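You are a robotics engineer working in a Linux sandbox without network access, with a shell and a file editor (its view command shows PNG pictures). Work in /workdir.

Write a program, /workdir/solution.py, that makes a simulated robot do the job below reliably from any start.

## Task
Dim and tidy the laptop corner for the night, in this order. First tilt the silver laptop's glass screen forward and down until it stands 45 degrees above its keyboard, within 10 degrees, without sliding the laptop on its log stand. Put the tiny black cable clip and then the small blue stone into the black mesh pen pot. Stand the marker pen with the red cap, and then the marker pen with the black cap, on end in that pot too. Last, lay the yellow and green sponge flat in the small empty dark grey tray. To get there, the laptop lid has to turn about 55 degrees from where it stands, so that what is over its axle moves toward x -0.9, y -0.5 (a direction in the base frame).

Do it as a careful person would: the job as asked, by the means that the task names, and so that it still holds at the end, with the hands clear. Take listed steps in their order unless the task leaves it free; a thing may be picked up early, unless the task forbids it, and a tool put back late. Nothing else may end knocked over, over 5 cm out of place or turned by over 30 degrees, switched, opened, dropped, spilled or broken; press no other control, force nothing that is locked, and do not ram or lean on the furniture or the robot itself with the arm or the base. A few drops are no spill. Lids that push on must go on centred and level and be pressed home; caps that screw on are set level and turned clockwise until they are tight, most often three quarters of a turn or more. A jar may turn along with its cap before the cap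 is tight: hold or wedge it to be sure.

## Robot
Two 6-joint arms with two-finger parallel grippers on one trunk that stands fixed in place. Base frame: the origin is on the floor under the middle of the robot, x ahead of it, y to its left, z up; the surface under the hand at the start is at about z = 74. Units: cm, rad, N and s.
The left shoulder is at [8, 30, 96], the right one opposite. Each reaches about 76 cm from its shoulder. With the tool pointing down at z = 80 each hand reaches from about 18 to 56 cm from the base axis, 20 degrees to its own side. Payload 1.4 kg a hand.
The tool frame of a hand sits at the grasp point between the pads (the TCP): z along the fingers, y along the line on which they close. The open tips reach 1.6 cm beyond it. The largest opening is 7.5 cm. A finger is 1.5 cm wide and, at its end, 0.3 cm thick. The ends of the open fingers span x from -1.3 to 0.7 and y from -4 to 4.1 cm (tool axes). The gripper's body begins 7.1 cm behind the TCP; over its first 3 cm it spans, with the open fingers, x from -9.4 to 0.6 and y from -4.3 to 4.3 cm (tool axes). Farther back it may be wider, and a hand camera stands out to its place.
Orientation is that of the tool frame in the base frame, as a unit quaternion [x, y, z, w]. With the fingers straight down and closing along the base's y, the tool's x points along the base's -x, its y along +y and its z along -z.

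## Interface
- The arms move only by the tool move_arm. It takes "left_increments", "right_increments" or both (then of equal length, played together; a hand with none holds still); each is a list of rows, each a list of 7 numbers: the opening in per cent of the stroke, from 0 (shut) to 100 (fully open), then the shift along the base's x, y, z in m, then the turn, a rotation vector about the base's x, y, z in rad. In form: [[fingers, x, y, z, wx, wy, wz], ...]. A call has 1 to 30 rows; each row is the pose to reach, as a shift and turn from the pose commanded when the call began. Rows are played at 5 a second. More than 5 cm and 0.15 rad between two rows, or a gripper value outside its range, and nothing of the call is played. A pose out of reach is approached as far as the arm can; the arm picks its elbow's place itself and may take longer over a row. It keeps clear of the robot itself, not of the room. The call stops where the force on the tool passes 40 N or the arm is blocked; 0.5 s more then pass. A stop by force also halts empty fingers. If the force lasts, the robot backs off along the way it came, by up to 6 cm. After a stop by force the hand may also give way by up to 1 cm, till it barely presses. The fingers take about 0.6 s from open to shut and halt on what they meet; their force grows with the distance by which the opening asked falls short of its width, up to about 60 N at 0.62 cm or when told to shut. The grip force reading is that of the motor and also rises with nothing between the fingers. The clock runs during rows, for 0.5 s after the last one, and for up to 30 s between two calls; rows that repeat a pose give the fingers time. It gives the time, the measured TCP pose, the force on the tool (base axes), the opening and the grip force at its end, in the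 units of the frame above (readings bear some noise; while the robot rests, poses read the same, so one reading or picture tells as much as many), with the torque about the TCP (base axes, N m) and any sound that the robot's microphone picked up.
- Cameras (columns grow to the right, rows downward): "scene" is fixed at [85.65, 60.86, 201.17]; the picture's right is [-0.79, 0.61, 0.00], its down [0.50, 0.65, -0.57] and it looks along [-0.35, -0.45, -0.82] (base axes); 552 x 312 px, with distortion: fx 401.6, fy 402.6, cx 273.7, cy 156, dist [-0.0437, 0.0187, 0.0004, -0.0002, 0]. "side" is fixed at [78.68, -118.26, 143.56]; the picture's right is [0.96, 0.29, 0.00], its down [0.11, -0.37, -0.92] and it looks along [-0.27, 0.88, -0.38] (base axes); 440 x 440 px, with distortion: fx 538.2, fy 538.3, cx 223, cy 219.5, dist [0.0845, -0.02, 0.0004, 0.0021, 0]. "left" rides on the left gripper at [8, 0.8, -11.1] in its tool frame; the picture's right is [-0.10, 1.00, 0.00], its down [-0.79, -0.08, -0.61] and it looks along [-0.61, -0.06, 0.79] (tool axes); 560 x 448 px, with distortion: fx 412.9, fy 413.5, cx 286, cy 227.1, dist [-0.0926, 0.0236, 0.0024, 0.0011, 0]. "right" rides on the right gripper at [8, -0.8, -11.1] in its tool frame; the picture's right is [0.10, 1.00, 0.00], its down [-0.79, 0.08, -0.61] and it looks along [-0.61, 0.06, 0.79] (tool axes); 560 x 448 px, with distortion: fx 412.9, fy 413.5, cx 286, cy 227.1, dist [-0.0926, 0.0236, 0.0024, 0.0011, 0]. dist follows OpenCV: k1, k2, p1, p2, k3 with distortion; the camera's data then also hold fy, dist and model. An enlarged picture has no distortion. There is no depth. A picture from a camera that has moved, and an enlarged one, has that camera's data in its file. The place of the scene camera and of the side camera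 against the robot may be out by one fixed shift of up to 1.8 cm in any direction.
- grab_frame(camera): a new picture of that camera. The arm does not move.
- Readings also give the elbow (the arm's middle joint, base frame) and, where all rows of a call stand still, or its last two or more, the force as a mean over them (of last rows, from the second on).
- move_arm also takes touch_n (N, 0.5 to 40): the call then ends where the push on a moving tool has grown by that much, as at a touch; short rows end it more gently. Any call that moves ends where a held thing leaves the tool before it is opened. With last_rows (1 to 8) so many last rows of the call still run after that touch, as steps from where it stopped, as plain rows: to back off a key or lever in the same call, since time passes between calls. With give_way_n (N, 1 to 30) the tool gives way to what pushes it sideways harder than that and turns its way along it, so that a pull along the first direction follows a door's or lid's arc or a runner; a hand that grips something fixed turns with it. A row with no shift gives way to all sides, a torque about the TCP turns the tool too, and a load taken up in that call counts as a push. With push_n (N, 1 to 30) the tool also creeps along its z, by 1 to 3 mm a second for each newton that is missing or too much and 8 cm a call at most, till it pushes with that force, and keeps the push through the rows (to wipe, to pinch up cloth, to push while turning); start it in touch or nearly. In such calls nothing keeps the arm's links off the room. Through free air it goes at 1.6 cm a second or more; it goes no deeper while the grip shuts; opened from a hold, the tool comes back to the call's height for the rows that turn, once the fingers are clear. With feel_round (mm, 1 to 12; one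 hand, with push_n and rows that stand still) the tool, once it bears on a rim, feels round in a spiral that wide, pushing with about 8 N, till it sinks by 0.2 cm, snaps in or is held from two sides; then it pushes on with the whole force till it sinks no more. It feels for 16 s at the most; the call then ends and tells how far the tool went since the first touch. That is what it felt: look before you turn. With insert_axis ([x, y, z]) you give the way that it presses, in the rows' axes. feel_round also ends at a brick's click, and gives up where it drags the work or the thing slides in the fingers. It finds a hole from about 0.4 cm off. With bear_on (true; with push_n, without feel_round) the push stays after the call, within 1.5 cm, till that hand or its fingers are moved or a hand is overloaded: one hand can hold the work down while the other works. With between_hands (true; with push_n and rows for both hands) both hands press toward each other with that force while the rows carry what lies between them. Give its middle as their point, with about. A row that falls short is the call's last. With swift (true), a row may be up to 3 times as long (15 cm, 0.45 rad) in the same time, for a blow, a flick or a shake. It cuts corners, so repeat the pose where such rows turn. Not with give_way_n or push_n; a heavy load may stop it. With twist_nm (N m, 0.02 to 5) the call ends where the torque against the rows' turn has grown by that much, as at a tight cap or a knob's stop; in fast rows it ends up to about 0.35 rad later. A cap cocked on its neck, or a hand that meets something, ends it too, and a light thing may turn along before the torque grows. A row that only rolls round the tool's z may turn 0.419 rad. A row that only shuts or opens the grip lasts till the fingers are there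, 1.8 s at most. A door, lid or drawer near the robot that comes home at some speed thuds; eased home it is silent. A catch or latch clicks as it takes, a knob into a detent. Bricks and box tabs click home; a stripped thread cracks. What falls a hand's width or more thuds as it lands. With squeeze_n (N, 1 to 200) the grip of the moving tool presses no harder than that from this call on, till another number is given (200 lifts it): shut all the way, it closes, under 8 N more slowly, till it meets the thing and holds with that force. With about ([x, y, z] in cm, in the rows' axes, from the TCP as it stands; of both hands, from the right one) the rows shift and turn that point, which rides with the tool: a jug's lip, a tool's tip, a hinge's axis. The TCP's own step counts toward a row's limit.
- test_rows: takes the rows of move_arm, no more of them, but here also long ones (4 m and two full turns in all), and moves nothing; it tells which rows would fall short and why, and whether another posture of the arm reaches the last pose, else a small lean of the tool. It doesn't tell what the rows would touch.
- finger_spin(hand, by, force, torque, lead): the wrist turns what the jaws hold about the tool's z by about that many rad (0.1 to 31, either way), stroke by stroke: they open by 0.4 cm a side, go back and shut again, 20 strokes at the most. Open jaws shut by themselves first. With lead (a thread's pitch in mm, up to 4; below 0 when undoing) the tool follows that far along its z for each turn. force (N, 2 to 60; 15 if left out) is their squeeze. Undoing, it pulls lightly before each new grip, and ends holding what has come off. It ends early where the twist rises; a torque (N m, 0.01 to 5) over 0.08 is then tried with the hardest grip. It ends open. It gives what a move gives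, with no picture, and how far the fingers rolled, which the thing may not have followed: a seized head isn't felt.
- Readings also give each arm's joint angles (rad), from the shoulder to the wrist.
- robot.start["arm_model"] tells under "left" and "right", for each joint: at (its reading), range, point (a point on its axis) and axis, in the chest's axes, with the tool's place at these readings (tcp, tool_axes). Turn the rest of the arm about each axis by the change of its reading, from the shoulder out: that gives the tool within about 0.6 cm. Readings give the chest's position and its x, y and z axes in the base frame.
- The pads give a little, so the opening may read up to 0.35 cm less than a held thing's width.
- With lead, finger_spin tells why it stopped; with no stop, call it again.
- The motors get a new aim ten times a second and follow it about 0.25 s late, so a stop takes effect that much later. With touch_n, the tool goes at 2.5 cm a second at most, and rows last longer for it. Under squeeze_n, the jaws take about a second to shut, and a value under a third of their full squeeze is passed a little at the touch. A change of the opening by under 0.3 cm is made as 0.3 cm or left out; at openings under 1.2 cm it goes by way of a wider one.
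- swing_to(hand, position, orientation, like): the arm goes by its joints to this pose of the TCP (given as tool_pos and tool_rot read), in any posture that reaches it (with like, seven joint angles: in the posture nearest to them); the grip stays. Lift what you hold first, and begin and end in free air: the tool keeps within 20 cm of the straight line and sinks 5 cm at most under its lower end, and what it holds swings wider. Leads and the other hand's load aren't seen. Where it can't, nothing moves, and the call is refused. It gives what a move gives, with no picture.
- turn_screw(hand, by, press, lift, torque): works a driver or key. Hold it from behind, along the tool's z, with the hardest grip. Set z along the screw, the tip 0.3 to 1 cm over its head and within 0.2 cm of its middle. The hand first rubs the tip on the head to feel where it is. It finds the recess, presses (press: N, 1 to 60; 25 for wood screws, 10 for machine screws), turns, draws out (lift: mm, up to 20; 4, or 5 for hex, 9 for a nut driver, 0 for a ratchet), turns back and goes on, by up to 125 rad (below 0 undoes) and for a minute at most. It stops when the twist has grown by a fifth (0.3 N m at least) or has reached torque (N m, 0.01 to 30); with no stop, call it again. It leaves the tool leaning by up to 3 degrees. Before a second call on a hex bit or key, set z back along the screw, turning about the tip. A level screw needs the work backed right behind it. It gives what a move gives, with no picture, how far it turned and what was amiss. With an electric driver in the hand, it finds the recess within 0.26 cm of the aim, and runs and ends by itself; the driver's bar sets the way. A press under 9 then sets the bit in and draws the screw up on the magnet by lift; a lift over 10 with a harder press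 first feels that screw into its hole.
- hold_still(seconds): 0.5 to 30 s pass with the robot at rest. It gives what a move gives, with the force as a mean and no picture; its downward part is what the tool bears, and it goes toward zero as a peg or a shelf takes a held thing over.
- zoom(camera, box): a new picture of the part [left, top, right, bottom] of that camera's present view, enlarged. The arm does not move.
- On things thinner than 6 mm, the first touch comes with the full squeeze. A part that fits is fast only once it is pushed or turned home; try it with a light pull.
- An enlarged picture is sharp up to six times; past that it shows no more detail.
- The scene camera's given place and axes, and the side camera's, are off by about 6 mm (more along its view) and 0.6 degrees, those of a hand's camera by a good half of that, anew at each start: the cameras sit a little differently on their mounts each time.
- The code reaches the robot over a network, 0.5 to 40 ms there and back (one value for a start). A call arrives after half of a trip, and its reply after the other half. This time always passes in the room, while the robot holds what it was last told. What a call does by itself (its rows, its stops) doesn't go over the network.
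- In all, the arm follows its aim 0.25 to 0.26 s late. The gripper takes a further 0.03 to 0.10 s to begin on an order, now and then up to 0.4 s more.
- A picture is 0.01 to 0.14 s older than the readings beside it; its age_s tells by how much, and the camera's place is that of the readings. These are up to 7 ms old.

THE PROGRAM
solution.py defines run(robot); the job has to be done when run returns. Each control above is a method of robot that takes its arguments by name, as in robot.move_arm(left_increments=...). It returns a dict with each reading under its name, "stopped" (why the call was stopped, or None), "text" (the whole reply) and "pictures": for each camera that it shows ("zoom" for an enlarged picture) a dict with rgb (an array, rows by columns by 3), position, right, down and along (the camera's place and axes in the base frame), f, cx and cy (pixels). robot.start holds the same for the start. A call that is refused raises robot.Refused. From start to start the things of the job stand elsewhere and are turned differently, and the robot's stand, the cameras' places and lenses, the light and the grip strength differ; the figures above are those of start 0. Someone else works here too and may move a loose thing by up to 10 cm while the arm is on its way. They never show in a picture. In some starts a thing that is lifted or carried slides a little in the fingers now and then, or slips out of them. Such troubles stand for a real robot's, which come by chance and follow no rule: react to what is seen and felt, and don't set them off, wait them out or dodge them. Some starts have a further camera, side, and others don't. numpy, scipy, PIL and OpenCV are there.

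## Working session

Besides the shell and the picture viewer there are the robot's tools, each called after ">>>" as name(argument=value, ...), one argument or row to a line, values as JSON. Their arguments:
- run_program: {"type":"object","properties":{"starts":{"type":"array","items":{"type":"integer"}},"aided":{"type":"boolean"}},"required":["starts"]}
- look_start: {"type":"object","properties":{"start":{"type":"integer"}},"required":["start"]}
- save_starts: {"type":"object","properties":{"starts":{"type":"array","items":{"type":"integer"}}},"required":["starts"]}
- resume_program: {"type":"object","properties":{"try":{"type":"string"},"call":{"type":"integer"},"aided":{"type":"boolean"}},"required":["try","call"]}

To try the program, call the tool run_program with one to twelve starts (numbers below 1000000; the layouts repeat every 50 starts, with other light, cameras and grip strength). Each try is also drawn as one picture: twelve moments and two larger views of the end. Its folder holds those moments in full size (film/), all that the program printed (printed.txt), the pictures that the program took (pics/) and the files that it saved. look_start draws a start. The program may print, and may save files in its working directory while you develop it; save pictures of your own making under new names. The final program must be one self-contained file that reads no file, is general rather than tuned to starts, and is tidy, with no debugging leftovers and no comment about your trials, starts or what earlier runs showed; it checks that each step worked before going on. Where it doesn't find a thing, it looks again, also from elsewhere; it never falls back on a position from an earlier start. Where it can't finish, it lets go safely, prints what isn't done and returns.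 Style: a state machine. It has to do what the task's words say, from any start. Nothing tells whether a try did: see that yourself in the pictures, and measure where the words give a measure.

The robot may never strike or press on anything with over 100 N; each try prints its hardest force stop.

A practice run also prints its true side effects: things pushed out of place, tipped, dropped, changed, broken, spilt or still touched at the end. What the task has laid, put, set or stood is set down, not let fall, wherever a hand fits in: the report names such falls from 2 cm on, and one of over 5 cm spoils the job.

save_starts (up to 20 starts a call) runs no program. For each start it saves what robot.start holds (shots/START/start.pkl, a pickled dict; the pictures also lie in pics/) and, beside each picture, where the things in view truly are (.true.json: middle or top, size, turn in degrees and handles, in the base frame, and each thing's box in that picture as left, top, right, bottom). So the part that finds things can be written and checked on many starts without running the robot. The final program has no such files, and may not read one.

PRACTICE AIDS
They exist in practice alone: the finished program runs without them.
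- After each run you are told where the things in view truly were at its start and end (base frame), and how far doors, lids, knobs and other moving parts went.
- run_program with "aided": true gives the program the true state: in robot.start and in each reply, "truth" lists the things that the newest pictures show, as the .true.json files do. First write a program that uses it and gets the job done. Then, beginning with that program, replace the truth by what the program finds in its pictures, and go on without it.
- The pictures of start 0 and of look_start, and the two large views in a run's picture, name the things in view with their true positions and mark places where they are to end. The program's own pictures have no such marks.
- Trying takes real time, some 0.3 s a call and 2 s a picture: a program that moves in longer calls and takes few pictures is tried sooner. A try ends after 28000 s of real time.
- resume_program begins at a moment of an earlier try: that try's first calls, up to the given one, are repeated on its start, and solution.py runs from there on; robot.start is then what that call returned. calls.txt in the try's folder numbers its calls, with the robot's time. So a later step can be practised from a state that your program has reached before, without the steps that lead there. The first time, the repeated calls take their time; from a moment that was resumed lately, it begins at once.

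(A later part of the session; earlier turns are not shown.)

```bash
cd /workdir && ls -la . src dev && cat build.sh && cat src/p1_geometry.py src/p2_arm.py
```

```text
.:
total 104
drwxr-xr-x 10 agent agent  4096 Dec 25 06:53 .
drwxr-xr-x 22 root  root   4096 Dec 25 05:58 ..
drwxr-xr-x  2 agent agent  4096 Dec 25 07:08 __pycache__
-rwxr-xr-x  1 agent agent   192 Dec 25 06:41 build.sh
drwxr-xr-x  3 agent agent  4096 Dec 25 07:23 dev
-rw-r--r--  1 agent agent 56646 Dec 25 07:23 main.py
drwxr-xr-x  2 agent agent  4096 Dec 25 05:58 pics
drwxr-xr-x 17 agent agent  4096 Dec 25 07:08 runs
drwxr-xr-x 42 agent agent  4096 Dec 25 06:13 shots
-rw-r--r--  1 agent agent     0 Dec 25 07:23 solution.py
drwxr-xr-x  2 agent agent  4096 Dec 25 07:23 src
drwxr-xr-x  3 agent agent  4096 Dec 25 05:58 start0
drwxr-xr-x  2 agent agent  4096 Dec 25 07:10 view

dev:
total 880
drwxr-xr-x  3 agent agent   4096 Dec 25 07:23 .
drwxr-xr-x 10 agent agent   4096 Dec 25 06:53 ..
drwxr-xr-x  2 agent agent   4096 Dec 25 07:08 __pycache__
-rw-r--r--  1 agent agent    921 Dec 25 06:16 e0.py
-rw-r--r--  1 agent agent    884 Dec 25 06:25 e1.py
-rw-r--r--  1 agent agent   3931 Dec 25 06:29 e2.py
-rw-r--r--  1 agent agent   2378 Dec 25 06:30 e3.py
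-rw-r--r--  1 agent agent   2018 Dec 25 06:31 e4.py
-rw-r--r--  1 agent agent    842 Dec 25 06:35 e5.py
-rw-r--r--  1 agent agent 803766 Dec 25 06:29 fits.pkl
-rw-r--r--  1 agent agent   3629 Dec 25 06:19 lib.py
-rw-r--r--  1 agent agent   3056 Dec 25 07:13 off.py
-rw-r--r--  1 agent agent    634 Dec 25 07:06 rec.py
-rw-r--r--  1 agent agent    649 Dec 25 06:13 summ.py
-rw-r--r--  1 agent agent   1831 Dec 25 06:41 t1.py
-rw-r--r--  1 agent agent   2817 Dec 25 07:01 t2.py
-rw-r--r--  1 agent agent   1877 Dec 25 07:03 t3.py
-rw-r--r--  1 agent agent   1335 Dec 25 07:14 t4.py
-rw-r--r--  1 agent agent   1000 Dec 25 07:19 t5.py
-rw-r--r--  1 agent agent    567 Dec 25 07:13 t6.py
-rw-r--r--  1 agent agent    927 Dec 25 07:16 t7.py
-rw-r--r--  1 agent agent    211 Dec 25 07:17 t8.py
-rw-r--r--  1 agent agent   2186 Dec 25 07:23 t9.py
-rw-r--r--  1 agent agent   3563 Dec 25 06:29 vis.py
-rw-r--r--  1 agent agent      0 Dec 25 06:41 wrap.py

src:
total 72
drwxr-xr-x  2 agent agent  4096 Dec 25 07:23 .
drwxr-xr-x 10 agent agent  4096 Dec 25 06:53 ..
-rw-r--r--  1 agent agent  3595 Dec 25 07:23 p1_geometry.py
-rw-r--r--  1 agent agent 10005 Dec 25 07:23 p2_arm.py
-rw-r--r--  1 agent agent 22990 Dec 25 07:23 p3_vision.py
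-rw-r--r--  1 agent agent  6308 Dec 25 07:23 p4_scene.py
-rw-r--r--  1 agent agent 13748 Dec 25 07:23 p5_plans.py
#!/bin/sh
cd /workdir; cat src/p*.py > main.py; python3 -c "import ast;ast.parse(open('main.py').read())"
if [ "$1" = final ]; then cp main.py solution.py; else cp dev/wrap.py solution.py; fi
"""Dim and tidy the laptop corner for the night.

The left hand tilts the laptop's lid. The right hand then puts the clip and the stone into the
pen pot, stands the two markers in it and lays the sponge in the tray.

Things are found by fitting their outlines in the pictures of the hand cameras. All pictures are
adjusted together with the errors of the arms' joints, so the arms calibrate themselves as they
look. A state machine (class Job) runs the steps and checks each before it goes on.

Lengths are in cm, angles in rad; a pose is a 4 x 4 matrix in the base frame.
"""
from dataclasses import dataclass, field
from enum import Enum, auto
from functools import lru_cache
from itertools import islice, product

import cv2
import numpy as np
from scipy import fft
from scipy.optimize import least_squares
from scipy.spatial.transform import Rotation

DEG = np.pi / 180
UP = np.array([0.0, 0.0, 1.0])
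DESK = 74.0


# --------------------------------------------------------------------------------- geometry

def turn(x=0.0, y=0.0, z=0.0):
    """The pose that turns by this rotation vector."""
    pose = np.eye(4)
    pose[:3, :3] = cv2.Rodrigues(np.array([x, y, z], float))[0]
    return pose


def shift(x=0.0, y=0.0, z=0.0):
    """The pose that shifts by this vector."""
    pose = np.eye(4)
    pose[:3, 3] = x, y, z
    return pose


def apply(pose, points):
    return np.asarray(points, float) @ pose[:3, :3].T + pose[:3, 3]


def invert(pose):
    back = np.eye(4)
    back[:3, :3] = pose[:3, :3].T
    back[:3, 3] = -pose[:3, 3] @ pose[:3, :3]
    return back


def placed(pose, point, at=(0, 0, 0)):
    """The pose with the same orientation whose local point `at` lies on `point`."""
    return shift(*(point - apply(pose, at))) @ pose


def difference(start, end):
    """The shift and the rotation vector, in base axes, that lead from one pose to another."""
    rotation = Rotation.from_matrix(end[:3, :3] @ start[:3, :3].T)
    return np.r_[end[:3, 3] - start[:3, 3], rotation.as_rotvec()]


def wrapped(angle, period=2 * np.pi):
    return (angle + period / 2) % period - period / 2


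def toward(heading):
    return np.array([np.cos(heading), np.sin(heading), 0.0])


def derivative(pose_of, values):
    """How a pose shifts and turns with each of the values that it depends on (6 x n)."""
    pose, step = pose_of(values), 1e-3
    columns = [difference(pose, pose_of(values + step * unit)) for unit in np.eye(len(values))]
    return np.array(columns).T / step


def pointing(heading, tilt=0.0, roll=0.0):
    """Fingers down, then tilted toward a heading, then rolled about their own direction."""
    return turn(z=heading) @ turn(y=np.pi - tilt) @ turn(z=roll)


def slab(length, width, radius, bottom, top, x=0.0, steps=4):
    """The corner points of a box with rounded upright edges."""
    ring = [(x + sx * (length / 2 - radius) + radius * np.cos(angle),
             sy * (width / 2 - radius) + radius * np.sin(angle))
            for quarter, (sx, sy) in enumerate(((1, 1), (-1, 1), (-1, -1), (1, -1)))
            for angle in (quarter + np.linspace(0, 1, steps)) * np.pi / 2]
    return np.array([(*point, z) for z in (bottom, top) for point in ring])


def disc(radius, bottom, top):
    return slab(2 * radius, 2 * radius, radius, bottom, top, steps=8)


def rod(start, end, radius, height):
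    """Points round both ends of a cylinder that lies along x."""
    angles = np.linspace(0, 2 * np.pi, 16, endpoint=False)
    return np.array([(x, radius * np.cos(a), height + radius * np.sin(a))
                     for x in (start, end) for a in angles])


# ------------------------------------------------------------------------------------- arms

UPPER_ARM, FOREARM, WRIST, ELBOW_BEND = 26.4, 25.22, 7.39, 0.2402
WRIST_TO_TCP = np.array([4.36, 0.0, 16.65])
JOINT_LOW = np.array([-2.5, -1.45, 0.36, -1.49, -1.49, -2.03])
JOINT_HIGH = np.array([2.5, 2.0, 2.95, 1.49, 1.49, 2.03])
STROKE = 7.5
TIP = 1.6
# Sections through a finger in tool axes: z, x of its hollow edge, thickness. Its straight edge
# lies at FINGER_EDGE.
FINGER = ((TIP, -0.75, 0.3), (0.5, -1.7, 0.6), (-1.5, -3.4, 1.0), (-3.5, -5.5, 1.6),
          (-4.6, -7.2, 2.0), (-5.4, -9.7, 2.4), (-7.1, -9.7, 2.5))
FINGER_EDGE = 0.7

# How far an arm may be expected to differ from its readings.
JOINT_OFFSET = np.array([0.6, 0.6, 0.6, 2.5, 2.5, 2.5]) * DEG
JOINT_SAG = np.array([0.0, 0.005, 0.008, 0.03, 0.03, 0.0]) * DEG      # per cm of the hand's lever
JOINT_PLAY = 0.15 * DEG
BASE_SHIFT, MOUNT_TURN, MOUNT_SHIFT = 0.5, 0.4 * DEG, 0.4
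ARM_ERRORS = 21


@lru_cache(maxsize=None)
def hand_spheres(width, sign):
    """Spheres (x, y, z, radius) in tool axes that fill the fingers, the gripper's body and its camera."""
    heights, edges, thicknesses = np.array(FINGER[::-1]).T
    spheres = []
    for z in (1.35, 0.6, -0.3, -1.3, -2.5, -3.8, -5.0, -6.3):
        edge, radius = np.interp(z, heights, edges), np.interp(z, heights, thicknesses) / 2
        across = np.linspace(edge + radius, FINGER_EDGE - radius, int((FINGER_EDGE - edge) / 1.8) + 2)
        spheres += [(x, side * (width / 2 + radius), z, radius) for x in across for side in (-1, 1)]
    spheres += [(x, y, -8.6, 1.7) for x in (-8, -5.6, -3.2, -0.8) for y in (-3, 0, 3)]
    spheres += [(-WRIST_TO_TCP[0], 0, z, 3.6) for z in (-12, -15)]
    spheres += [(x, -0.8 * sign, -12.6, 1.2) for x in (0, 2.5, 5)] + [(8.3, -0.8 * sign, -12.9, 2.1)]
    return np.array(spheres)


class Setback(Exception):
    """A step did not go as planned; the state machine decides what to do about it."""


class Arm:
    """One arm: its kinematics, corrected by the errors found so far, and its moves."""

    def __init__(self, robot, side):
        self.robot, self.side = robot, side
        self.sign = 1 if side == "right" else -1
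        self.base = np.array([6.0, -30.0 * self.sign, 96.0])
        self.errors = np.zeros(ARM_ERRORS)
        self.opening = STROKE
        self.read(robot.start)
        self.home = self.joints
        self.home_place = self.nominal(self.home)[:3, 3]
        picture = robot.start["pictures"][side]
        camera = shift(*picture["position"])
        axes = np.array([picture["right"], picture["down"], picture["along"]]).T
        camera[:3, :3] = Rotation.from_matrix(axes).as_matrix()
        self.mount = invert(self.nominal(self.home)) @ camera
        self.lens = np.array([[picture["f"], 0, picture["cx"]],
                              [0, picture.get("fy", picture["f"]), picture["cy"]], [0, 0, 1]])
        self.picture_size = picture["rgb"].shape[:2]
        self.mount_leeway = MOUNT_SHIFT
        self.base_shift = np.zeros(3)

    def read(self, reply):
        angles = reply[self.side + "_joint angles"]
        self.joints = np.array([self.sign * angles[0], angles[1], angles[3], angles[4],
                                self.sign * (angles[5] - np.pi / 2), self.sign * angles[6]])
        self.width = reply[self.side + "_width"]
        self.force = np.array(reply[self.side + "_ft_force"])

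    def links(self, joints):
        """The frames of the six joints by the drawing, from the shoulder out."""
        pan = shift(*self.base) @ turn(z=joints[0])
        shoulder = pan @ shift(x=2.0) @ turn(y=joints[1])
        elbow = shoulder @ shift(z=UPPER_ARM) @ turn(y=joints[2] - ELBOW_BEND)
        pitch = elbow @ shift(z=FOREARM) @ turn(y=joints[3] + ELBOW_BEND)
        yaw = pitch @ shift(z=WRIST) @ turn(x=joints[4])
        return pan, shoulder, elbow, pitch, yaw, yaw @ turn(z=joints[5])

    def nominal(self, joints):
        """The tool's pose by the drawing, as the robot reads it."""
        return self.links(joints)[-1] @ shift(*WRIST_TO_TCP)

    def slack(self, joints, errors):
        """By how much the joints truly differ from their readings."""
        links = self.links(joints)
        hand = apply(links[-1], (0, 0, 8))
        levers = np.zeros(6)
        for index, axis in ((1, 1), (2, 1), (3, 1), (4, 0)):
            (ax, ay), (dx, dy) = links[index][:2, axis], hand[:2] - links[index][:2, 3]
            levers[index] = ay * dx - ax * dy
        return JOINT_OFFSET * errors[:6] + JOINT_SAG * levers * errors[6:12]

    def drift(self, errors):
        """The shift of the whole arm; its readings are about right in the home pose."""
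        home = self.nominal(self.home + self.slack(self.home, errors))[:3, 3]
        return self.home_place - home + BASE_SHIFT * errors[12:15]

    def calibrate(self, errors):
        self.errors, self.base_shift = errors, self.drift(errors)

    def tool(self, joints=None, play=0.0, errors=None):
        """The tool's true pose at these readings (the present ones if none are given)."""
        joints = self.joints if joints is None else joints
        drift = self.base_shift if errors is None else self.drift(errors)
        slack = self.slack(joints, self.errors if errors is None else errors)
        return shift(*drift) @ self.nominal(joints + slack + JOINT_PLAY * play)

    def camera_mount(self, errors=None):
        """The camera's true pose in tool axes."""
        errors = self.errors if errors is None else errors
        return shift(*self.mount_leeway * errors[18:21]) @ turn(*MOUNT_TURN * errors[15:18]) @ self.mount

    def solve(self, pose):
        """The readings at which the tool truly has this pose, or None if it is out of reach."""
        wrist = apply(pose, -WRIST_TO_TCP) - self.base - self.base_shift
        pan = np.arctan2(wrist[1], wrist[0])
        axes = turn(z=-pan) @ pose
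        pitch = np.arctan2(axes[0, 2], axes[2, 2]) % (2 * np.pi)
        out = np.hypot(wrist[0], wrist[1]) - 2.0 - WRIST * np.sin(pitch)
        high = wrist[2] - WRIST * np.cos(pitch)
        cosine = (out ** 2 + high ** 2 - UPPER_ARM ** 2 - FOREARM ** 2) / (2 * UPPER_ARM * FOREARM)
        if abs(cosine) > 1:
            return None
        bend = np.arccos(cosine)
        lift = np.arctan2(out, high) - np.arctan2(FOREARM * np.sin(bend), UPPER_ARM + FOREARM * cosine)
        joints = np.array([pan, lift, bend + ELBOW_BEND, pitch - lift - bend - ELBOW_BEND,
                           -np.arcsin(np.clip(axes[1, 2], -1, 1)), np.arctan2(axes[1, 0], axes[1, 1])])
        if np.any(joints < JOINT_LOW - 0.15) or np.any(joints > JOINT_HIGH + 0.15):
            return None
        joints = joints - self.slack(joints, self.errors)
        return joints if np.all(joints > JOINT_LOW) and np.all(joints < JOINT_HIGH) else None

    def skin(self, joints, width):
        """Spheres (x, y, z, radius) that fill the hand, from the fingertips back, and the forearm."""
        links = self.links(joints + self.slack(joints, self.errors))
        hand = hand_spheres(round(width, 1), self.sign)
        tool = links[-1] @ shift(*WRIST_TO_TCP)
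        elbow, wrist = links[2][:3, 3], links[3][:3, 3]
        forearm = [links[4][:3, 3], *np.linspace(wrist, elbow, 6)]
        return np.r_[np.c_[apply(tool, hand[:, :3]) + self.base_shift, hand[:, 3]],
                     np.c_[forearm + self.base_shift, np.full(len(forearm), 4.0)]]

    def straight(self, start, end):
        """The joint path of a straight move between two poses, or None if it is out of reach."""
        step = difference(start, end)
        count = int(max(np.linalg.norm(step[:3]) / 2.5, np.linalg.norm(step[3:]) / 0.1)) + 1
        path = [self.solve(placed(turn(*t * step[3:]) @ start, start[:3, 3] + t * step[:3]))
                for t in np.arange(1, count + 1) / count]
        return None if any(joints is None for joints in path) else path

    def subdivide(self, start, path, pace):
        """The joint path in steps that move the tool by no more than `pace` each."""
        steps = []
        for end in path:
            probes = [self.nominal(start + t * (end - start)) for t in np.linspace(0, 1, 5)]
            moves = np.array([difference(a, b) for a, b in zip(probes, probes[1:])]) * 4
            count = int(max(np.linalg.norm(moves[:, :3], axis=1).max() / pace,
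                            np.linalg.norm(moves[:, 3:], axis=1).max() / 0.12)) + 1
            steps += [start + (end - start) * k / count for k in range(1, count + 1)]
            start = end
        return steps

    def play(self, poses, **options):
        """One call of move_arm through these poses of the drawing."""
        here = self.nominal(self.joints)
        rows = [[100 * self.opening / STROKE, *difference(here, pose) * [.01, .01, .01, 1, 1, 1]]
                for pose in poses]
        reply = self.robot.move_arm(**{self.side + "_increments": np.array(rows).tolist()}, **options)
        self.read(reply)
        if reply["stopped"]:
            raise Setback(reply["stopped"])

    def follow(self, path, pace=3.5, **options):
        """Moves along a joint path."""
        while path:
            steps = self.subdivide(self.joints, path, pace)
            self.play([self.nominal(joints) for joints in steps[:30]], **options)
            path = steps[30:]

    def slide(self, pose, within=None, pace=2.5, **options):
        """Moves the tool straight to a pose and, if asked, corrects it till it is within so many cm."""
        for _ in range(4 if within else 1):
            path = self.straight(self.tool(), pose)
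            if path is None:
                raise Setback("a pose is out of reach")
            self.follow(path, pace, **options)
            if within and np.linalg.norm(self.tool()[:3, 3] - pose[:3, 3]) < within:
                return

    def grip(self, opening, **options):
        self.opening = float(np.clip(opening, 0, STROKE))
        self.play([self.nominal(self.joints)] * 4, **options)
```

```bash
cd /workdir && cat src/p3_vision.py
```

```text
# ----------------------------------------------------------------------------------- things

@dataclass(frozen=True, eq=False)
class Part:
    """A convex part of a thing."""
    points: np.ndarray
    colour: str = None               # the map that shows its inside ...
    cue: str = "light"               # ... and the one that rises across its outline
    say: float = 1.0                 # its weight in the thing's match


@dataclass(frozen=True, eq=False)
class Kind:
    """What a thing looks like, in its own axes; its plainest part comes first."""
    name: str
    parts: tuple
    size: tuple
    yaws: int = 1                    # how many directions are tried in a search ...
    period: float = np.pi            # ... over this angle, after which it looks the same

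    @property
    def points(self):
        return np.vstack([part.points for part in self.parts])


MARKER_AXIS, MARKER_END, MARKER_RADIUS = 0.9, 6.72, 0.95
POT_RADIUS, POT_WALL, POT_FLOOR, POT_HEIGHT = 4.05, 0.35, 0.4, 9.8
TRAY_FLOOR = 0.3
LID_LENGTH, LID_WIDTH, HINGE_HEIGHT = 22.2, 31.5, 84.7
PAGE_BOTTOM, PAGE_TOP, PAGE_WIDTH = 2.0, 19.5, 30.6       # the white page on the screen
BARREL = rod(-6.03, 1.92, 0.84, MARKER_AXIS)


def marker_kind(name, colour):
    """A marker lies along x with its cap ahead; a plug of the cap's colour ends its white barrel."""
    parts = (Part(rod(1.95, 6.66, MARKER_RADIUS, MARKER_AXIS), colour, "blue light"),
             Part(rod(-MARKER_END, -6.03, 0.8, MARKER_AXIS), cue="blue light", say=0.3),
             Part(BARREL, cue="tone", say=0.7))
    return Kind(name, parts, (13.5, 1.9, 1.85), yaws=48, period=2 * np.pi)


CLIP = Kind("cable clip", (Part(slab(2.1, 1.5, 0.3, 0.2, 1.05, x=0.05), "black"),
                           Part(slab(0.45, 1.36, 0.2, 1.05, 2.1, x=0.8), say=0.5)),
            (2.2, 1.6, 2.3), yaws=12, period=2 * np.pi)
PEBBLE = np.r_[slab(3.3, 2.6, 1.25, 0.5, 1.6), slab(2.7, 2.0, 0.95, 0.05, 2.2)]
STONE = Kind("blue stone", (Part(PEBBLE, "blue", "red light"),), (3.4, 2.8, 2.4), yaws=6)
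RED_MARKER = marker_kind("marker with the red cap", "red")
BLACK_MARKER = marker_kind("marker with the black cap", "black")
MARKERS = (RED_MARKER, BLACK_MARKER)
SPONGE = Kind("sponge", (Part(slab(9.5, 6.5, 0.8, 0.1, 3.0), "sponge", "blue light"),), (9.5, 6.5, 3.2), yaws=12)
TRAY = Kind("tray", (Part(slab(12.9, 8.4, 0.75, 0.1, 1.4), "grey"),), (12.9, 8.4, 1.5), yaws=18)
POT = Kind("pen pot", (Part(disc(POT_RADIUS - 0.04, 0.0, POT_HEIGHT - 0.1), "mesh"),), (8.1, 8.1, POT_HEIGHT))
# The lid's axes: x from the hinge to the top edge, y along the hinge, z out of its back.
PAGE = np.array(list(product((PAGE_BOTTOM, PAGE_TOP), (-PAGE_WIDTH / 2, PAGE_WIDTH / 2), (0.0,))))
LID = Kind("laptop lid", (Part(PAGE, "glow", "gloom"),), (LID_LENGTH, LID_WIDTH, 0.5))
DESK_KINDS = (POT, SPONGE, TRAY, RED_MARKER, BLACK_MARKER, STONE, CLIP)

# How far the five numbers of a thing's state may be from where they were first thought to be.
ON_DESK = np.array([30.0, 30.0, 0.03, 1.0, 1e-3])
ON_STAND = np.array([30.0, 30.0, 0.3, 1.0, 1.0])


def thing_pose(state):
    """A thing's pose from its x, y, z, its yaw and the angle by which its x axis is raised."""
    return shift(*state[:3]) @ turn(z=state[3]) @ turn(y=-state[4])


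@dataclass(eq=False)
class Thing:
    """A thing at one place. When it has moved, a new Thing takes over."""
    kind: Kind
    state: np.ndarray

    def __post_init__(self):
        self.state = np.array(self.state, float)
        self.leeway = ON_STAND if self.kind is LID else ON_DESK
        self.expected = np.r_[self.state[:2], HINGE_HEIGHT if self.kind is LID else DESK, self.state[3:]]

    @property
    def pose(self):
        return thing_pose(self.state)

    @property
    def motion(self):
        """How it shifts and turns with each number of its state (6 x 5)."""
        motion = np.eye(6, 5)
        motion[3:, 3:] = np.c_[UP, toward(self.state[3] - np.pi / 2)]
        return motion

    def copy(self):
        return Thing(self.kind, self.state)

    def distance(self, other):
        return np.linalg.norm(self.state[:2] - other.state[:2])

    def resembles(self, other):
        """Whether this may be the other, seen by a camera whose place is only roughly known."""
        turned = wrapped(self.state[3] - other.state[3], self.kind.period)
        return self.distance(other) < 6 and (abs(turned) < 0.4 or self.kind is STONE)

    def covers(self, point, margin):
        return np.all(np.abs(apply(invert(self.pose), point)[:2]) < np.array(self.kind.size[:2]) / 2 + margin)


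@dataclass
class Outline:
    """Points of a thing, in its axes, with the edges that a picture shows for them."""
    points: np.ndarray
    normals: np.ndarray
    pixels: np.ndarray
    parts: np.ndarray                # the part that each point belongs to
    tried: np.ndarray                # for each part, how many points were in view
    shown: float                     # the share of the whole outline that is in view


# --------------------------------------------------------------------------------- pictures

CELL = 0.3
MAP_X, MAP_Y = np.meshgrid(12 + CELL * np.arange(216), -66 + CELL * np.arange(270))
EDGE_NOISE = 2.0


def ramp(values, low, high):
    return np.clip((np.float32(values) - low) / (high - low), 0, 1)


def sample(image, pixels, outside=0):
    """The image's values at these pixels (an array of any shape that ends in column, row)."""
    flat = np.clip(pixels.reshape(len(pixels), -1, 2), -9, 9999).astype(np.float32)
    values = cv2.remap(image, flat[..., 0], flat[..., 1], cv2.INTER_LINEAR, borderValue=outside)
    return values.reshape(pixels.shape[:-1] + image.shape[2:])


def hull(pixels):
    return cv2.convexHull(np.clip(pixels, -5000, 5000).astype(np.float32))


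def round_brush(radius):
    return cv2.getStructuringElement(cv2.MORPH_ELLIPSE, (2 * radius + 1,) * 2)


def project(lens, camera, points):
    local = apply(invert(camera), points)
    return local[..., :2] / np.maximum(local[..., 2:], 1.0) * lens.diagonal()[:2] + lens[:2, 2]


def along_hull(points, pixels):
    """Evenly spread points on the outline of a convex part, and the outline's normals there."""
    start = cv2.convexHull(pixels.astype(np.float32), returnPoints=False)[:, 0]
    end = np.roll(start, -1)
    sides = pixels[end] - pixels[start]
    lengths = np.linalg.norm(sides, axis=1) + 1e-6
    way = np.r_[0, np.cumsum(lengths)]
    count = int(np.clip(way[-1] / 6, 14, 100))
    spots = (np.arange(count) + 0.5) * way[-1] / count
    side = np.searchsorted(way, spots) - 1
    share = ((spots - way[side]) / lengths[side])[:, None]
    normals = sides[side, ::-1] * [1, -1] / lengths[side, None]
    return points[start[side]] * (1 - share) + points[end[side]] * share, normals


def silhouette(arm, camera, parts, margin):
    """The pixels that these convex parts cover, with a margin."""
    mask = np.zeros(arm.picture_size, np.uint8)
    for part in parts:
        cv2.fillConvexPoly(mask, hull(project(arm.lens, camera, part)).astype(np.int32), 1)
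    return cv2.dilate(mask, round_brush(margin)).astype(np.float32)


def hand_mask(arm, width, load=()):
    """The pixels that the hand and its load (convex parts in tool axes) may hide."""
    parts = [[(x, side * (width / 2 + y), z) for z, edge, thick in pair
              for x in (edge, FINGER_EDGE) for y in (0, thick)]
             for side in (-1, 1) for pair in zip(FINGER, FINGER[1:])]
    parts.append(list(product((-9.7, FINGER_EDGE), (-6, 6), (-5.9, -8))))
    mask = silhouette(arm, arm.camera_mount(), (*parts, *load), int(6 + 30 * arm.mount_leeway))
    mask[:3] = mask[-3:] = mask[:, :3] = mask[:, -3:] = 1
    return mask


class View:
    """A picture of a hand's camera, with its colours taken relative to the desk's."""

    def __init__(self, arm, picture, load=()):
        self.arm, self.joints, self.width, self.load = arm, arm.joints, arm.width, load
        self.play = np.zeros(6)
        self.outlines = {}
        self.maps = {}
        self.reset()
        rgb = cv2.undistort(picture["rgb"], arm.lens, np.array(picture.get("dist", np.zeros(5)), float))
        self.rgb = cv2.GaussianBlur(rgb, (0, 0), 1.0)
        self.desk_colour = self.find_desk_colour()

    def reset(self):
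        """Takes the camera's place and the hidden pixels from the arm's present calibration."""
        values = np.r_[self.arm.errors, self.play]
        self.camera, self.motion = self.locate(values), derivative(self.locate, values)
        self.hidden = hand_mask(self.arm, self.width, self.load)

    def locate(self, values):
        errors, play = values[:ARM_ERRORS], values[ARM_ERRORS:]
        return self.arm.tool(self.joints, play, errors) @ self.arm.camera_mount(errors)

    def hide(self, points):
        self.hidden = np.maximum(self.hidden, silhouette(self.arm, self.camera, [points], 5))

    def project(self, points):
        return project(self.arm.lens, self.camera, points)

    def rays(self, pixels):
        return np.c_[pixels, np.ones(len(pixels))] @ np.linalg.inv(self.arm.lens).T @ self.camera[:3, :3].T

    def find_desk_colour(self):
        rows, columns = 4 * np.array(np.nonzero(self.hidden[::4, ::4] == 0))
        rays = self.rays(np.c_[columns, rows])
        spots = self.camera[:3, 3] + rays * (DESK - self.camera[2, 3]) / np.minimum(rays[:, 2:], -0.01)
        on_desk = (spots[:, 0] > 18) & (spots[:, 0] < 64) & (np.abs(spots[:, 1] + 25) < 32)
        if on_desk.sum() < 300:
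            return np.array([140.0, 138.0, 128.0])
        colours = self.rgb[rows[on_desk], columns[on_desk]].astype(float)
        brightness = colours[:, 2]
        return np.median(colours[brightness >= 0.8 * np.percentile(brightness, 80)], axis=0) + 1

    def map(self, name):
        """For each pixel, from 0 to 1, how well it has the named colour or quality."""
        if name not in self.maps:
            red, green, blue = cv2.split((self.rgb / self.desk_colour + 0.02).astype(np.float32))
            neutral = ramp(green / blue, 1.45, 1.25) * ramp(red / green, 1.6, 1.35)
            recipes = {
                "light": lambda: (red + green + blue) / 3,
                "red light": lambda: red,
                "blue light": lambda: blue,
                "gloom": lambda: ramp(self.rgb.min(axis=2), 255, 0),
                "glow": lambda: ramp(self.rgb.min(axis=2), 170, 220),
                "tone": lambda: np.log(self.rgb.astype(np.float32) + 12),
                "red": lambda: ramp(red / green, 1.4, 1.9) * ramp(green / blue, 1.6, 1.3) * ramp(red, .2, .35),
                "sponge": lambda: ramp(green / blue, 1.15, 1.35) * ramp(red / green, 1.55, 1.35) * ramp(blue, .6, .45),
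                "no sponge": lambda: 1 - self.map("sponge"),
                "grey": lambda: ramp(np.maximum(red, green), .68, .5) * neutral,
                "black": lambda: ramp(np.maximum(red, green), .55, .35) * neutral,
                "mesh": lambda: ramp(cv2.blur(green, (7, 7)), .8, .6),
                "blue": lambda: ramp(green, .65, .45) * ramp(blue / red, 1.0, 1.25),
                "desk": lambda: ramp(blue, .42, .58) * ramp(blue, 1.5, 1.3) * ramp(red / blue, 1.6, 1.35),
            }
            self.maps[name] = recipes[name]()
        return self.maps[name]

    def outline(self, thing, reach):
        """Looks for an edge within `reach` pixels of each of many points round a thing."""
        pose, parts = thing.pose, thing.kind.parts
        projected = [self.project(apply(pose, part.points)) for part in parts]
        hulls = [hull(pixels) for pixels in projected]
        pieces, tried, total = [], np.zeros(len(parts)), 0
        for index, part in enumerate(parts):
            points, normals = along_hull(part.points, projected[index])
            pixels = self.project(apply(pose, points))
            bare = np.array([all(cv2.pointPolygonTest(other, pixel, True) < 1.5
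                                 for other in hulls[:index] + hulls[index + 1:]) for pixel in pixels.tolist()])
            offsets, found, in_view = self.edges(part.cue, pixels, normals, reach)
            found, in_view = found & bare, in_view & bare
            pieces.append((points[found], normals[found], (pixels + offsets[:, None] * normals)[found],
                           np.full(found.sum(), index)))
            tried[index], total = in_view.sum(), total + bare.sum()
        return Outline(*map(np.concatenate, zip(*pieces)), tried, tried.sum() / max(total, 1))

    def edges(self, cue, pixels, normals, reach):
        """Along each normal: where the cue rises most, whether that is an edge, whether in view."""
        across = np.arange(-reach - 3, reach + 3.1, 0.5)
        along = np.arange(-2, 3)[:, None] * (normals[:, ::-1] * [1, -1])[:, None, None]
        grid = pixels[:, None, None] + across[:, None, None] * normals[:, None, None] + along
        profile = sample(self.map(cue), grid).mean(axis=2)
        hidden = sample(self.hidden, grid, outside=1).max(axis=2) > 0
        middle, each = len(across) // 2, np.arange(len(pixels))
        shown = ~hidden[:, middle - 6:middle + 7].any(axis=1)
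        inner, outer, across = profile[:, :-8], profile[:, 8:], across[4:-4]
        if cue == "tone":
            rise = np.linalg.norm(outer - inner, axis=2)
        else:
            rise = (outer - inner) * (inner < 0.55) / (profile.max(axis=1, keepdims=True) + 0.1)
        rise = rise * ~(hidden[:, :-8] | hidden[:, 8:])
        best = np.argmax(rise * (1 - 0.5 * (across / (reach + 1)) ** 2), axis=1)
        inside = np.clip(best, 1, len(across) - 2)
        before, peak, after = (rise[each, inside + k] for k in (-1, 0, 1))
        fraction = np.clip(0.5 * (before - after) / np.minimum(before - 2 * peak + after, -1e-6), -1, 1)
        return across[inside] + 0.5 * fraction, (peak > 0.12) & (best == inside) & shown, shown

    def misfit(self, outline, thing):
        """How many pixels each point lies off its edge, and how that grows with the thing's state
        and as the camera shifts and turns."""
        points = apply(thing.pose, outline.points)
        local = apply(invert(self.camera), points)
        scaled = outline.normals * self.arm.lens.diagonal()[:2]
        slope = np.c_[scaled, -(scaled * local[:, :2]).sum(axis=1) / local[:, 2]] / local[:, 2:]
        slope = slope @ self.camera[:3, :3].T
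        errors = ((self.project(points) - outline.pixels) * outline.normals).sum(axis=1)
        return (errors, np.c_[slope, np.cross(points - thing.state[:3], slope)] @ thing.motion,
                -np.c_[slope, np.cross(points - self.camera[:3, 3], slope)])

    def colours(self, thing):
        """How well points inside a thing's main part, where they are in view, have its colour."""
        part = thing.kind.parts[0]
        pixels = self.project(apply(thing.pose, part.points))
        inner = pixels.mean(axis=0) + np.array([.2, .45, .7])[:, None, None] * (pixels - pixels.mean(axis=0))
        return sample(self.map(part.colour), inner)[sample(self.hidden, inner, outside=1) == 0]

    def sees(self, thing):
        """The share of a thing's corners that lie in the clear part of the picture."""
        corners = apply(thing.pose, thing.kind.points)
        return np.mean(sample(self.hidden, self.project(corners), outside=1) == 0)


def weights(errors, scale):
    """Weights that give little say to edges which lie far off."""
    return 1 / (1 + (errors / scale) ** 2) / EDGE_NOISE ** 2


def refine(thing, views, reaches, leeway):
    """Moves a thing, within a leeway round where it is, till its outline fits these pictures."""
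    start = thing.state.copy()
    for reach in reaches:
        outlines = [view.outline(thing, reach) for view in views]
        for _ in range(3):
            matrix, pull = np.diag(leeway ** -2.0), (thing.state - start) / leeway ** 2
            for view, outline in zip(views, outlines):
                errors, rows, _ = view.misfit(outline, thing)
                weighted = rows.T * weights(errors, max(reach / 3, 1))
                matrix, pull = matrix + weighted @ rows, pull + weighted @ errors
            thing.state -= np.linalg.solve(matrix, pull)
    return thing


def match(thing, views):
    """From 0 to 1, how well these pictures bear out a thing's edges and colour."""
    count = len(thing.kind.parts)
    support, tried, shown = np.zeros(count), np.zeros(count), 0.0
    for view in views:
        outline = view.outline(thing, 4)
        scale = view.arm.lens[0, 0] / np.linalg.norm(thing.state[:3] - view.camera[:3, 3])
        near = np.exp(-(view.misfit(outline, thing)[0] / max(0.15 * scale, 2.2)) ** 4)
        support += np.bincount(outline.parts, near, count)
        tried += outline.tried
        shown += outline.shown
    colours = np.concatenate([view.colours(thing) for view in views] + [[0.0]])
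    if tried[0] < 6:
        return 0.0
    say = np.minimum(tried, 8) * [part.say for part in thing.kind.parts]
    edges = (support / np.maximum(tried, 1)) @ say / say.sum()
    return edges * min(1.0, colours.mean() / 0.6) * min(1.0, shown + 0.45)


def from_above(views, colour, height):
    """For each view, a colour laid on a level plane in the cells of the desk's map, and where it shows."""
    cells = np.dstack([MAP_X, MAP_Y, np.full(MAP_X.shape, height)])
    pixels = [view.project(cells) for view in views]
    return (np.array([sample(view.map(colour), at) for view, at in zip(views, pixels)]),
            np.array([1 - sample(view.hidden, at, outside=1) for view, at in zip(views, pixels)]))


def evidence(views, colour, height):
    """For each cell of the map, from -1 to 1, whether the views agree that it has this colour."""
    values, shown = from_above(views, colour, height)
    return ((2 * values - 1) * shown).sum(axis=0) / np.maximum(shown.sum(axis=0), 1)


@lru_cache(maxsize=None)
def footprint(kind, yaw):
    """The spectrum of a filter that gives 1 where a thing lies on the map with bare desk round it."""
    middle = np.array(MAP_X.shape[::-1]) // 2
    kernel = np.zeros(MAP_X.shape, np.float32)
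    for part, weight in zip(kind.parts, (0.7, 0.3) if kind in MARKERS else (1.0,)):
        inside = np.zeros(kernel.shape, np.uint8)
        corners = hull(apply(turn(z=yaw), part.points)[:, :2] / CELL + middle)
        cv2.fillConvexPoly(inside, (corners * 16).astype(np.int32), 1, shift=4)
        distance = cv2.distanceTransform(1 - inside, cv2.DIST_L2, 3) * CELL
        ring = (distance > 0.5) & (distance < 1.3)
        kernel += weight * (inside / inside.sum() - ring / ring.sum()) / 2
    return fft.rfft2(fft.ifftshift(kernel)).conj()


def search(kind, views, most=5):
    """The places on the desk where these pictures may show a thing, as (match, Thing), the best first."""
    body = kind.parts[0]
    levels = (0.5, 4.5, 8.5) if kind is POT else (body.points[:, 2].mean(),)
    seen = fft.rfft2(np.min([evidence(views, body.colour, DESK + level) for level in levels], axis=0))
    yaws = np.arange(kind.yaws) * kind.period / kind.yaws
    scores = np.array([fft.irfft2(seen * footprint(kind, yaw)) for yaw in yaws])
    best, finds = scores.max(axis=0), []
    for _ in range(most):
        cell = np.unravel_index(best.argmax(), best.shape)
        if best[cell] < 0.3:
            break
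        best[np.hypot(MAP_X - MAP_X[cell], MAP_Y - MAP_Y[cell]) < 0.6 * kind.size[1] + 1] = 0
        yaw = yaws[scores[:, cell[0], cell[1]].argmax()]
        seeds = [Thing(kind, (MAP_X[cell], MAP_Y[cell], DESK, yaw + extra, 0))
                 for extra in np.arange(0, kind.period - 0.1, np.pi / 2 if kind is CLIP else np.pi)]
        useful = sorted(views, key=lambda view: -view.sees(seeds[0]))[:5]
        leeway = np.array([1.0, 1.0, 0.6 if len(views) == 1 else 0.1, 0.4, 1e-3])
        options = [(match(refine(seed, useful, (10, 7, 4), leeway), useful), seed) for seed in seeds]
        finds.append(max(options, key=lambda option: option[0]))
    return sorted(finds, key=lambda find: -find[0])


def search_lid(view):
    """The lid whose lit screen fits this picture best, as (match, Thing), or (0, None)."""
    lit = ((view.map("glow") > 0.5) & (view.hidden == 0)).astype(np.uint8)
    border = cv2.dilate(view.hidden, round_brush(3))
    middle = np.array([PAGE_TOP + PAGE_BOTTOM, 0]) / 2
    half = np.array([PAGE_TOP - PAGE_BOTTOM, PAGE_WIDTH]) / 2
    finds = [(0.0, None)]
    for contour in cv2.findContours(lit, cv2.RETR_EXTERNAL, cv2.CHAIN_APPROX_NONE)[0]:
        area, pixels = cv2.contourArea(contour), contour[::4, 0].astype(float)
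        rays = view.rays(pixels[sample(border, pixels) == 0])
        if area < 4000 or len(rays) < 30:
            continue

        def off_the_page(state):
            back = invert(thing_pose(state))
            eye, slant = apply(back, view.camera[:3, 3]), rays @ back[:3, :3].T
            depth = -eye[2] / slant[:, 2]
            outside = (np.abs(eye[:2] + depth[:, None] * slant[:, :2] - middle) - half).max(axis=1)
            return np.r_[outside * 50 / np.abs(depth), 3 * (state[2] - HINGE_HEIGHT)]

        ray = view.rays(pixels.mean(axis=0)[None])[0]
        centre = view.camera[:3, 3] + ray * view.arm.lens[0, 0] * np.sqrt(3 * half.prod() / area)
        for angle, slant in product((50 * DEG, 100 * DEG), (-0.5, 0.0, 0.5)):
            yaw = np.arctan2(-ray[1], -ray[0]) % (2 * np.pi) + slant
            hinge = centre - middle[0] * np.cos(angle) * toward(yaw)
            state = least_squares(off_the_page, (*hinge[:2], HINGE_HEIGHT, yaw, angle),
                                  loss="soft_l1", f_scale=0.3, max_nfev=40).x
            if 0.2 < state[4] < 2.3 and abs(state[2] - HINGE_HEIGHT) < 3:
                lid = refine(Thing(LID, state), [view], (6, 3), np.array([2, 2, 0.5, 0.1, 0.1]))
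                finds.append((match(lid, [view]), lid))
    return max(finds, key=lambda find: find[0])


def find_fingertips(views):
    """Corrects a camera's place on its hand by where these pictures show the open fingers' tips."""
    arm = views[0].arm
    brightest = np.sort([view.map("light") for view in views], axis=0)[-2]
    tips = np.array([(FINGER_EDGE, side * (views[0].width / 2 + 0.23), TIP) for side in (-1, 1)])
    seen = []
    for guess in project(arm.lens, arm.mount, tips).astype(int):
        left, top = guess - 50
        _, labels = cv2.connectedComponents((brightest[top:top + 100, left:left + 100] < 0.6).astype(np.uint8))
        rows, columns = np.nonzero(labels == np.bincount(labels[-1], labels[-1] > 0).argmax())
        if not 5 < rows.min() < 90 or columns[rows < rows.min() + 10].std() > 5:
            return
        seen.append((left + columns[rows < rows.min() + 3].mean(), top + rows.min() - 0.5))
    offset = least_squares(lambda by: (project(arm.lens, shift(*by) @ arm.mount, tips) - seen).ravel(),
                           np.zeros(3)).x
    if np.linalg.norm(offset) < 2:
        arm.mount, arm.mount_leeway = shift(*offset) @ arm.mount, 0.1
        for view in views:
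            view.reset()
```

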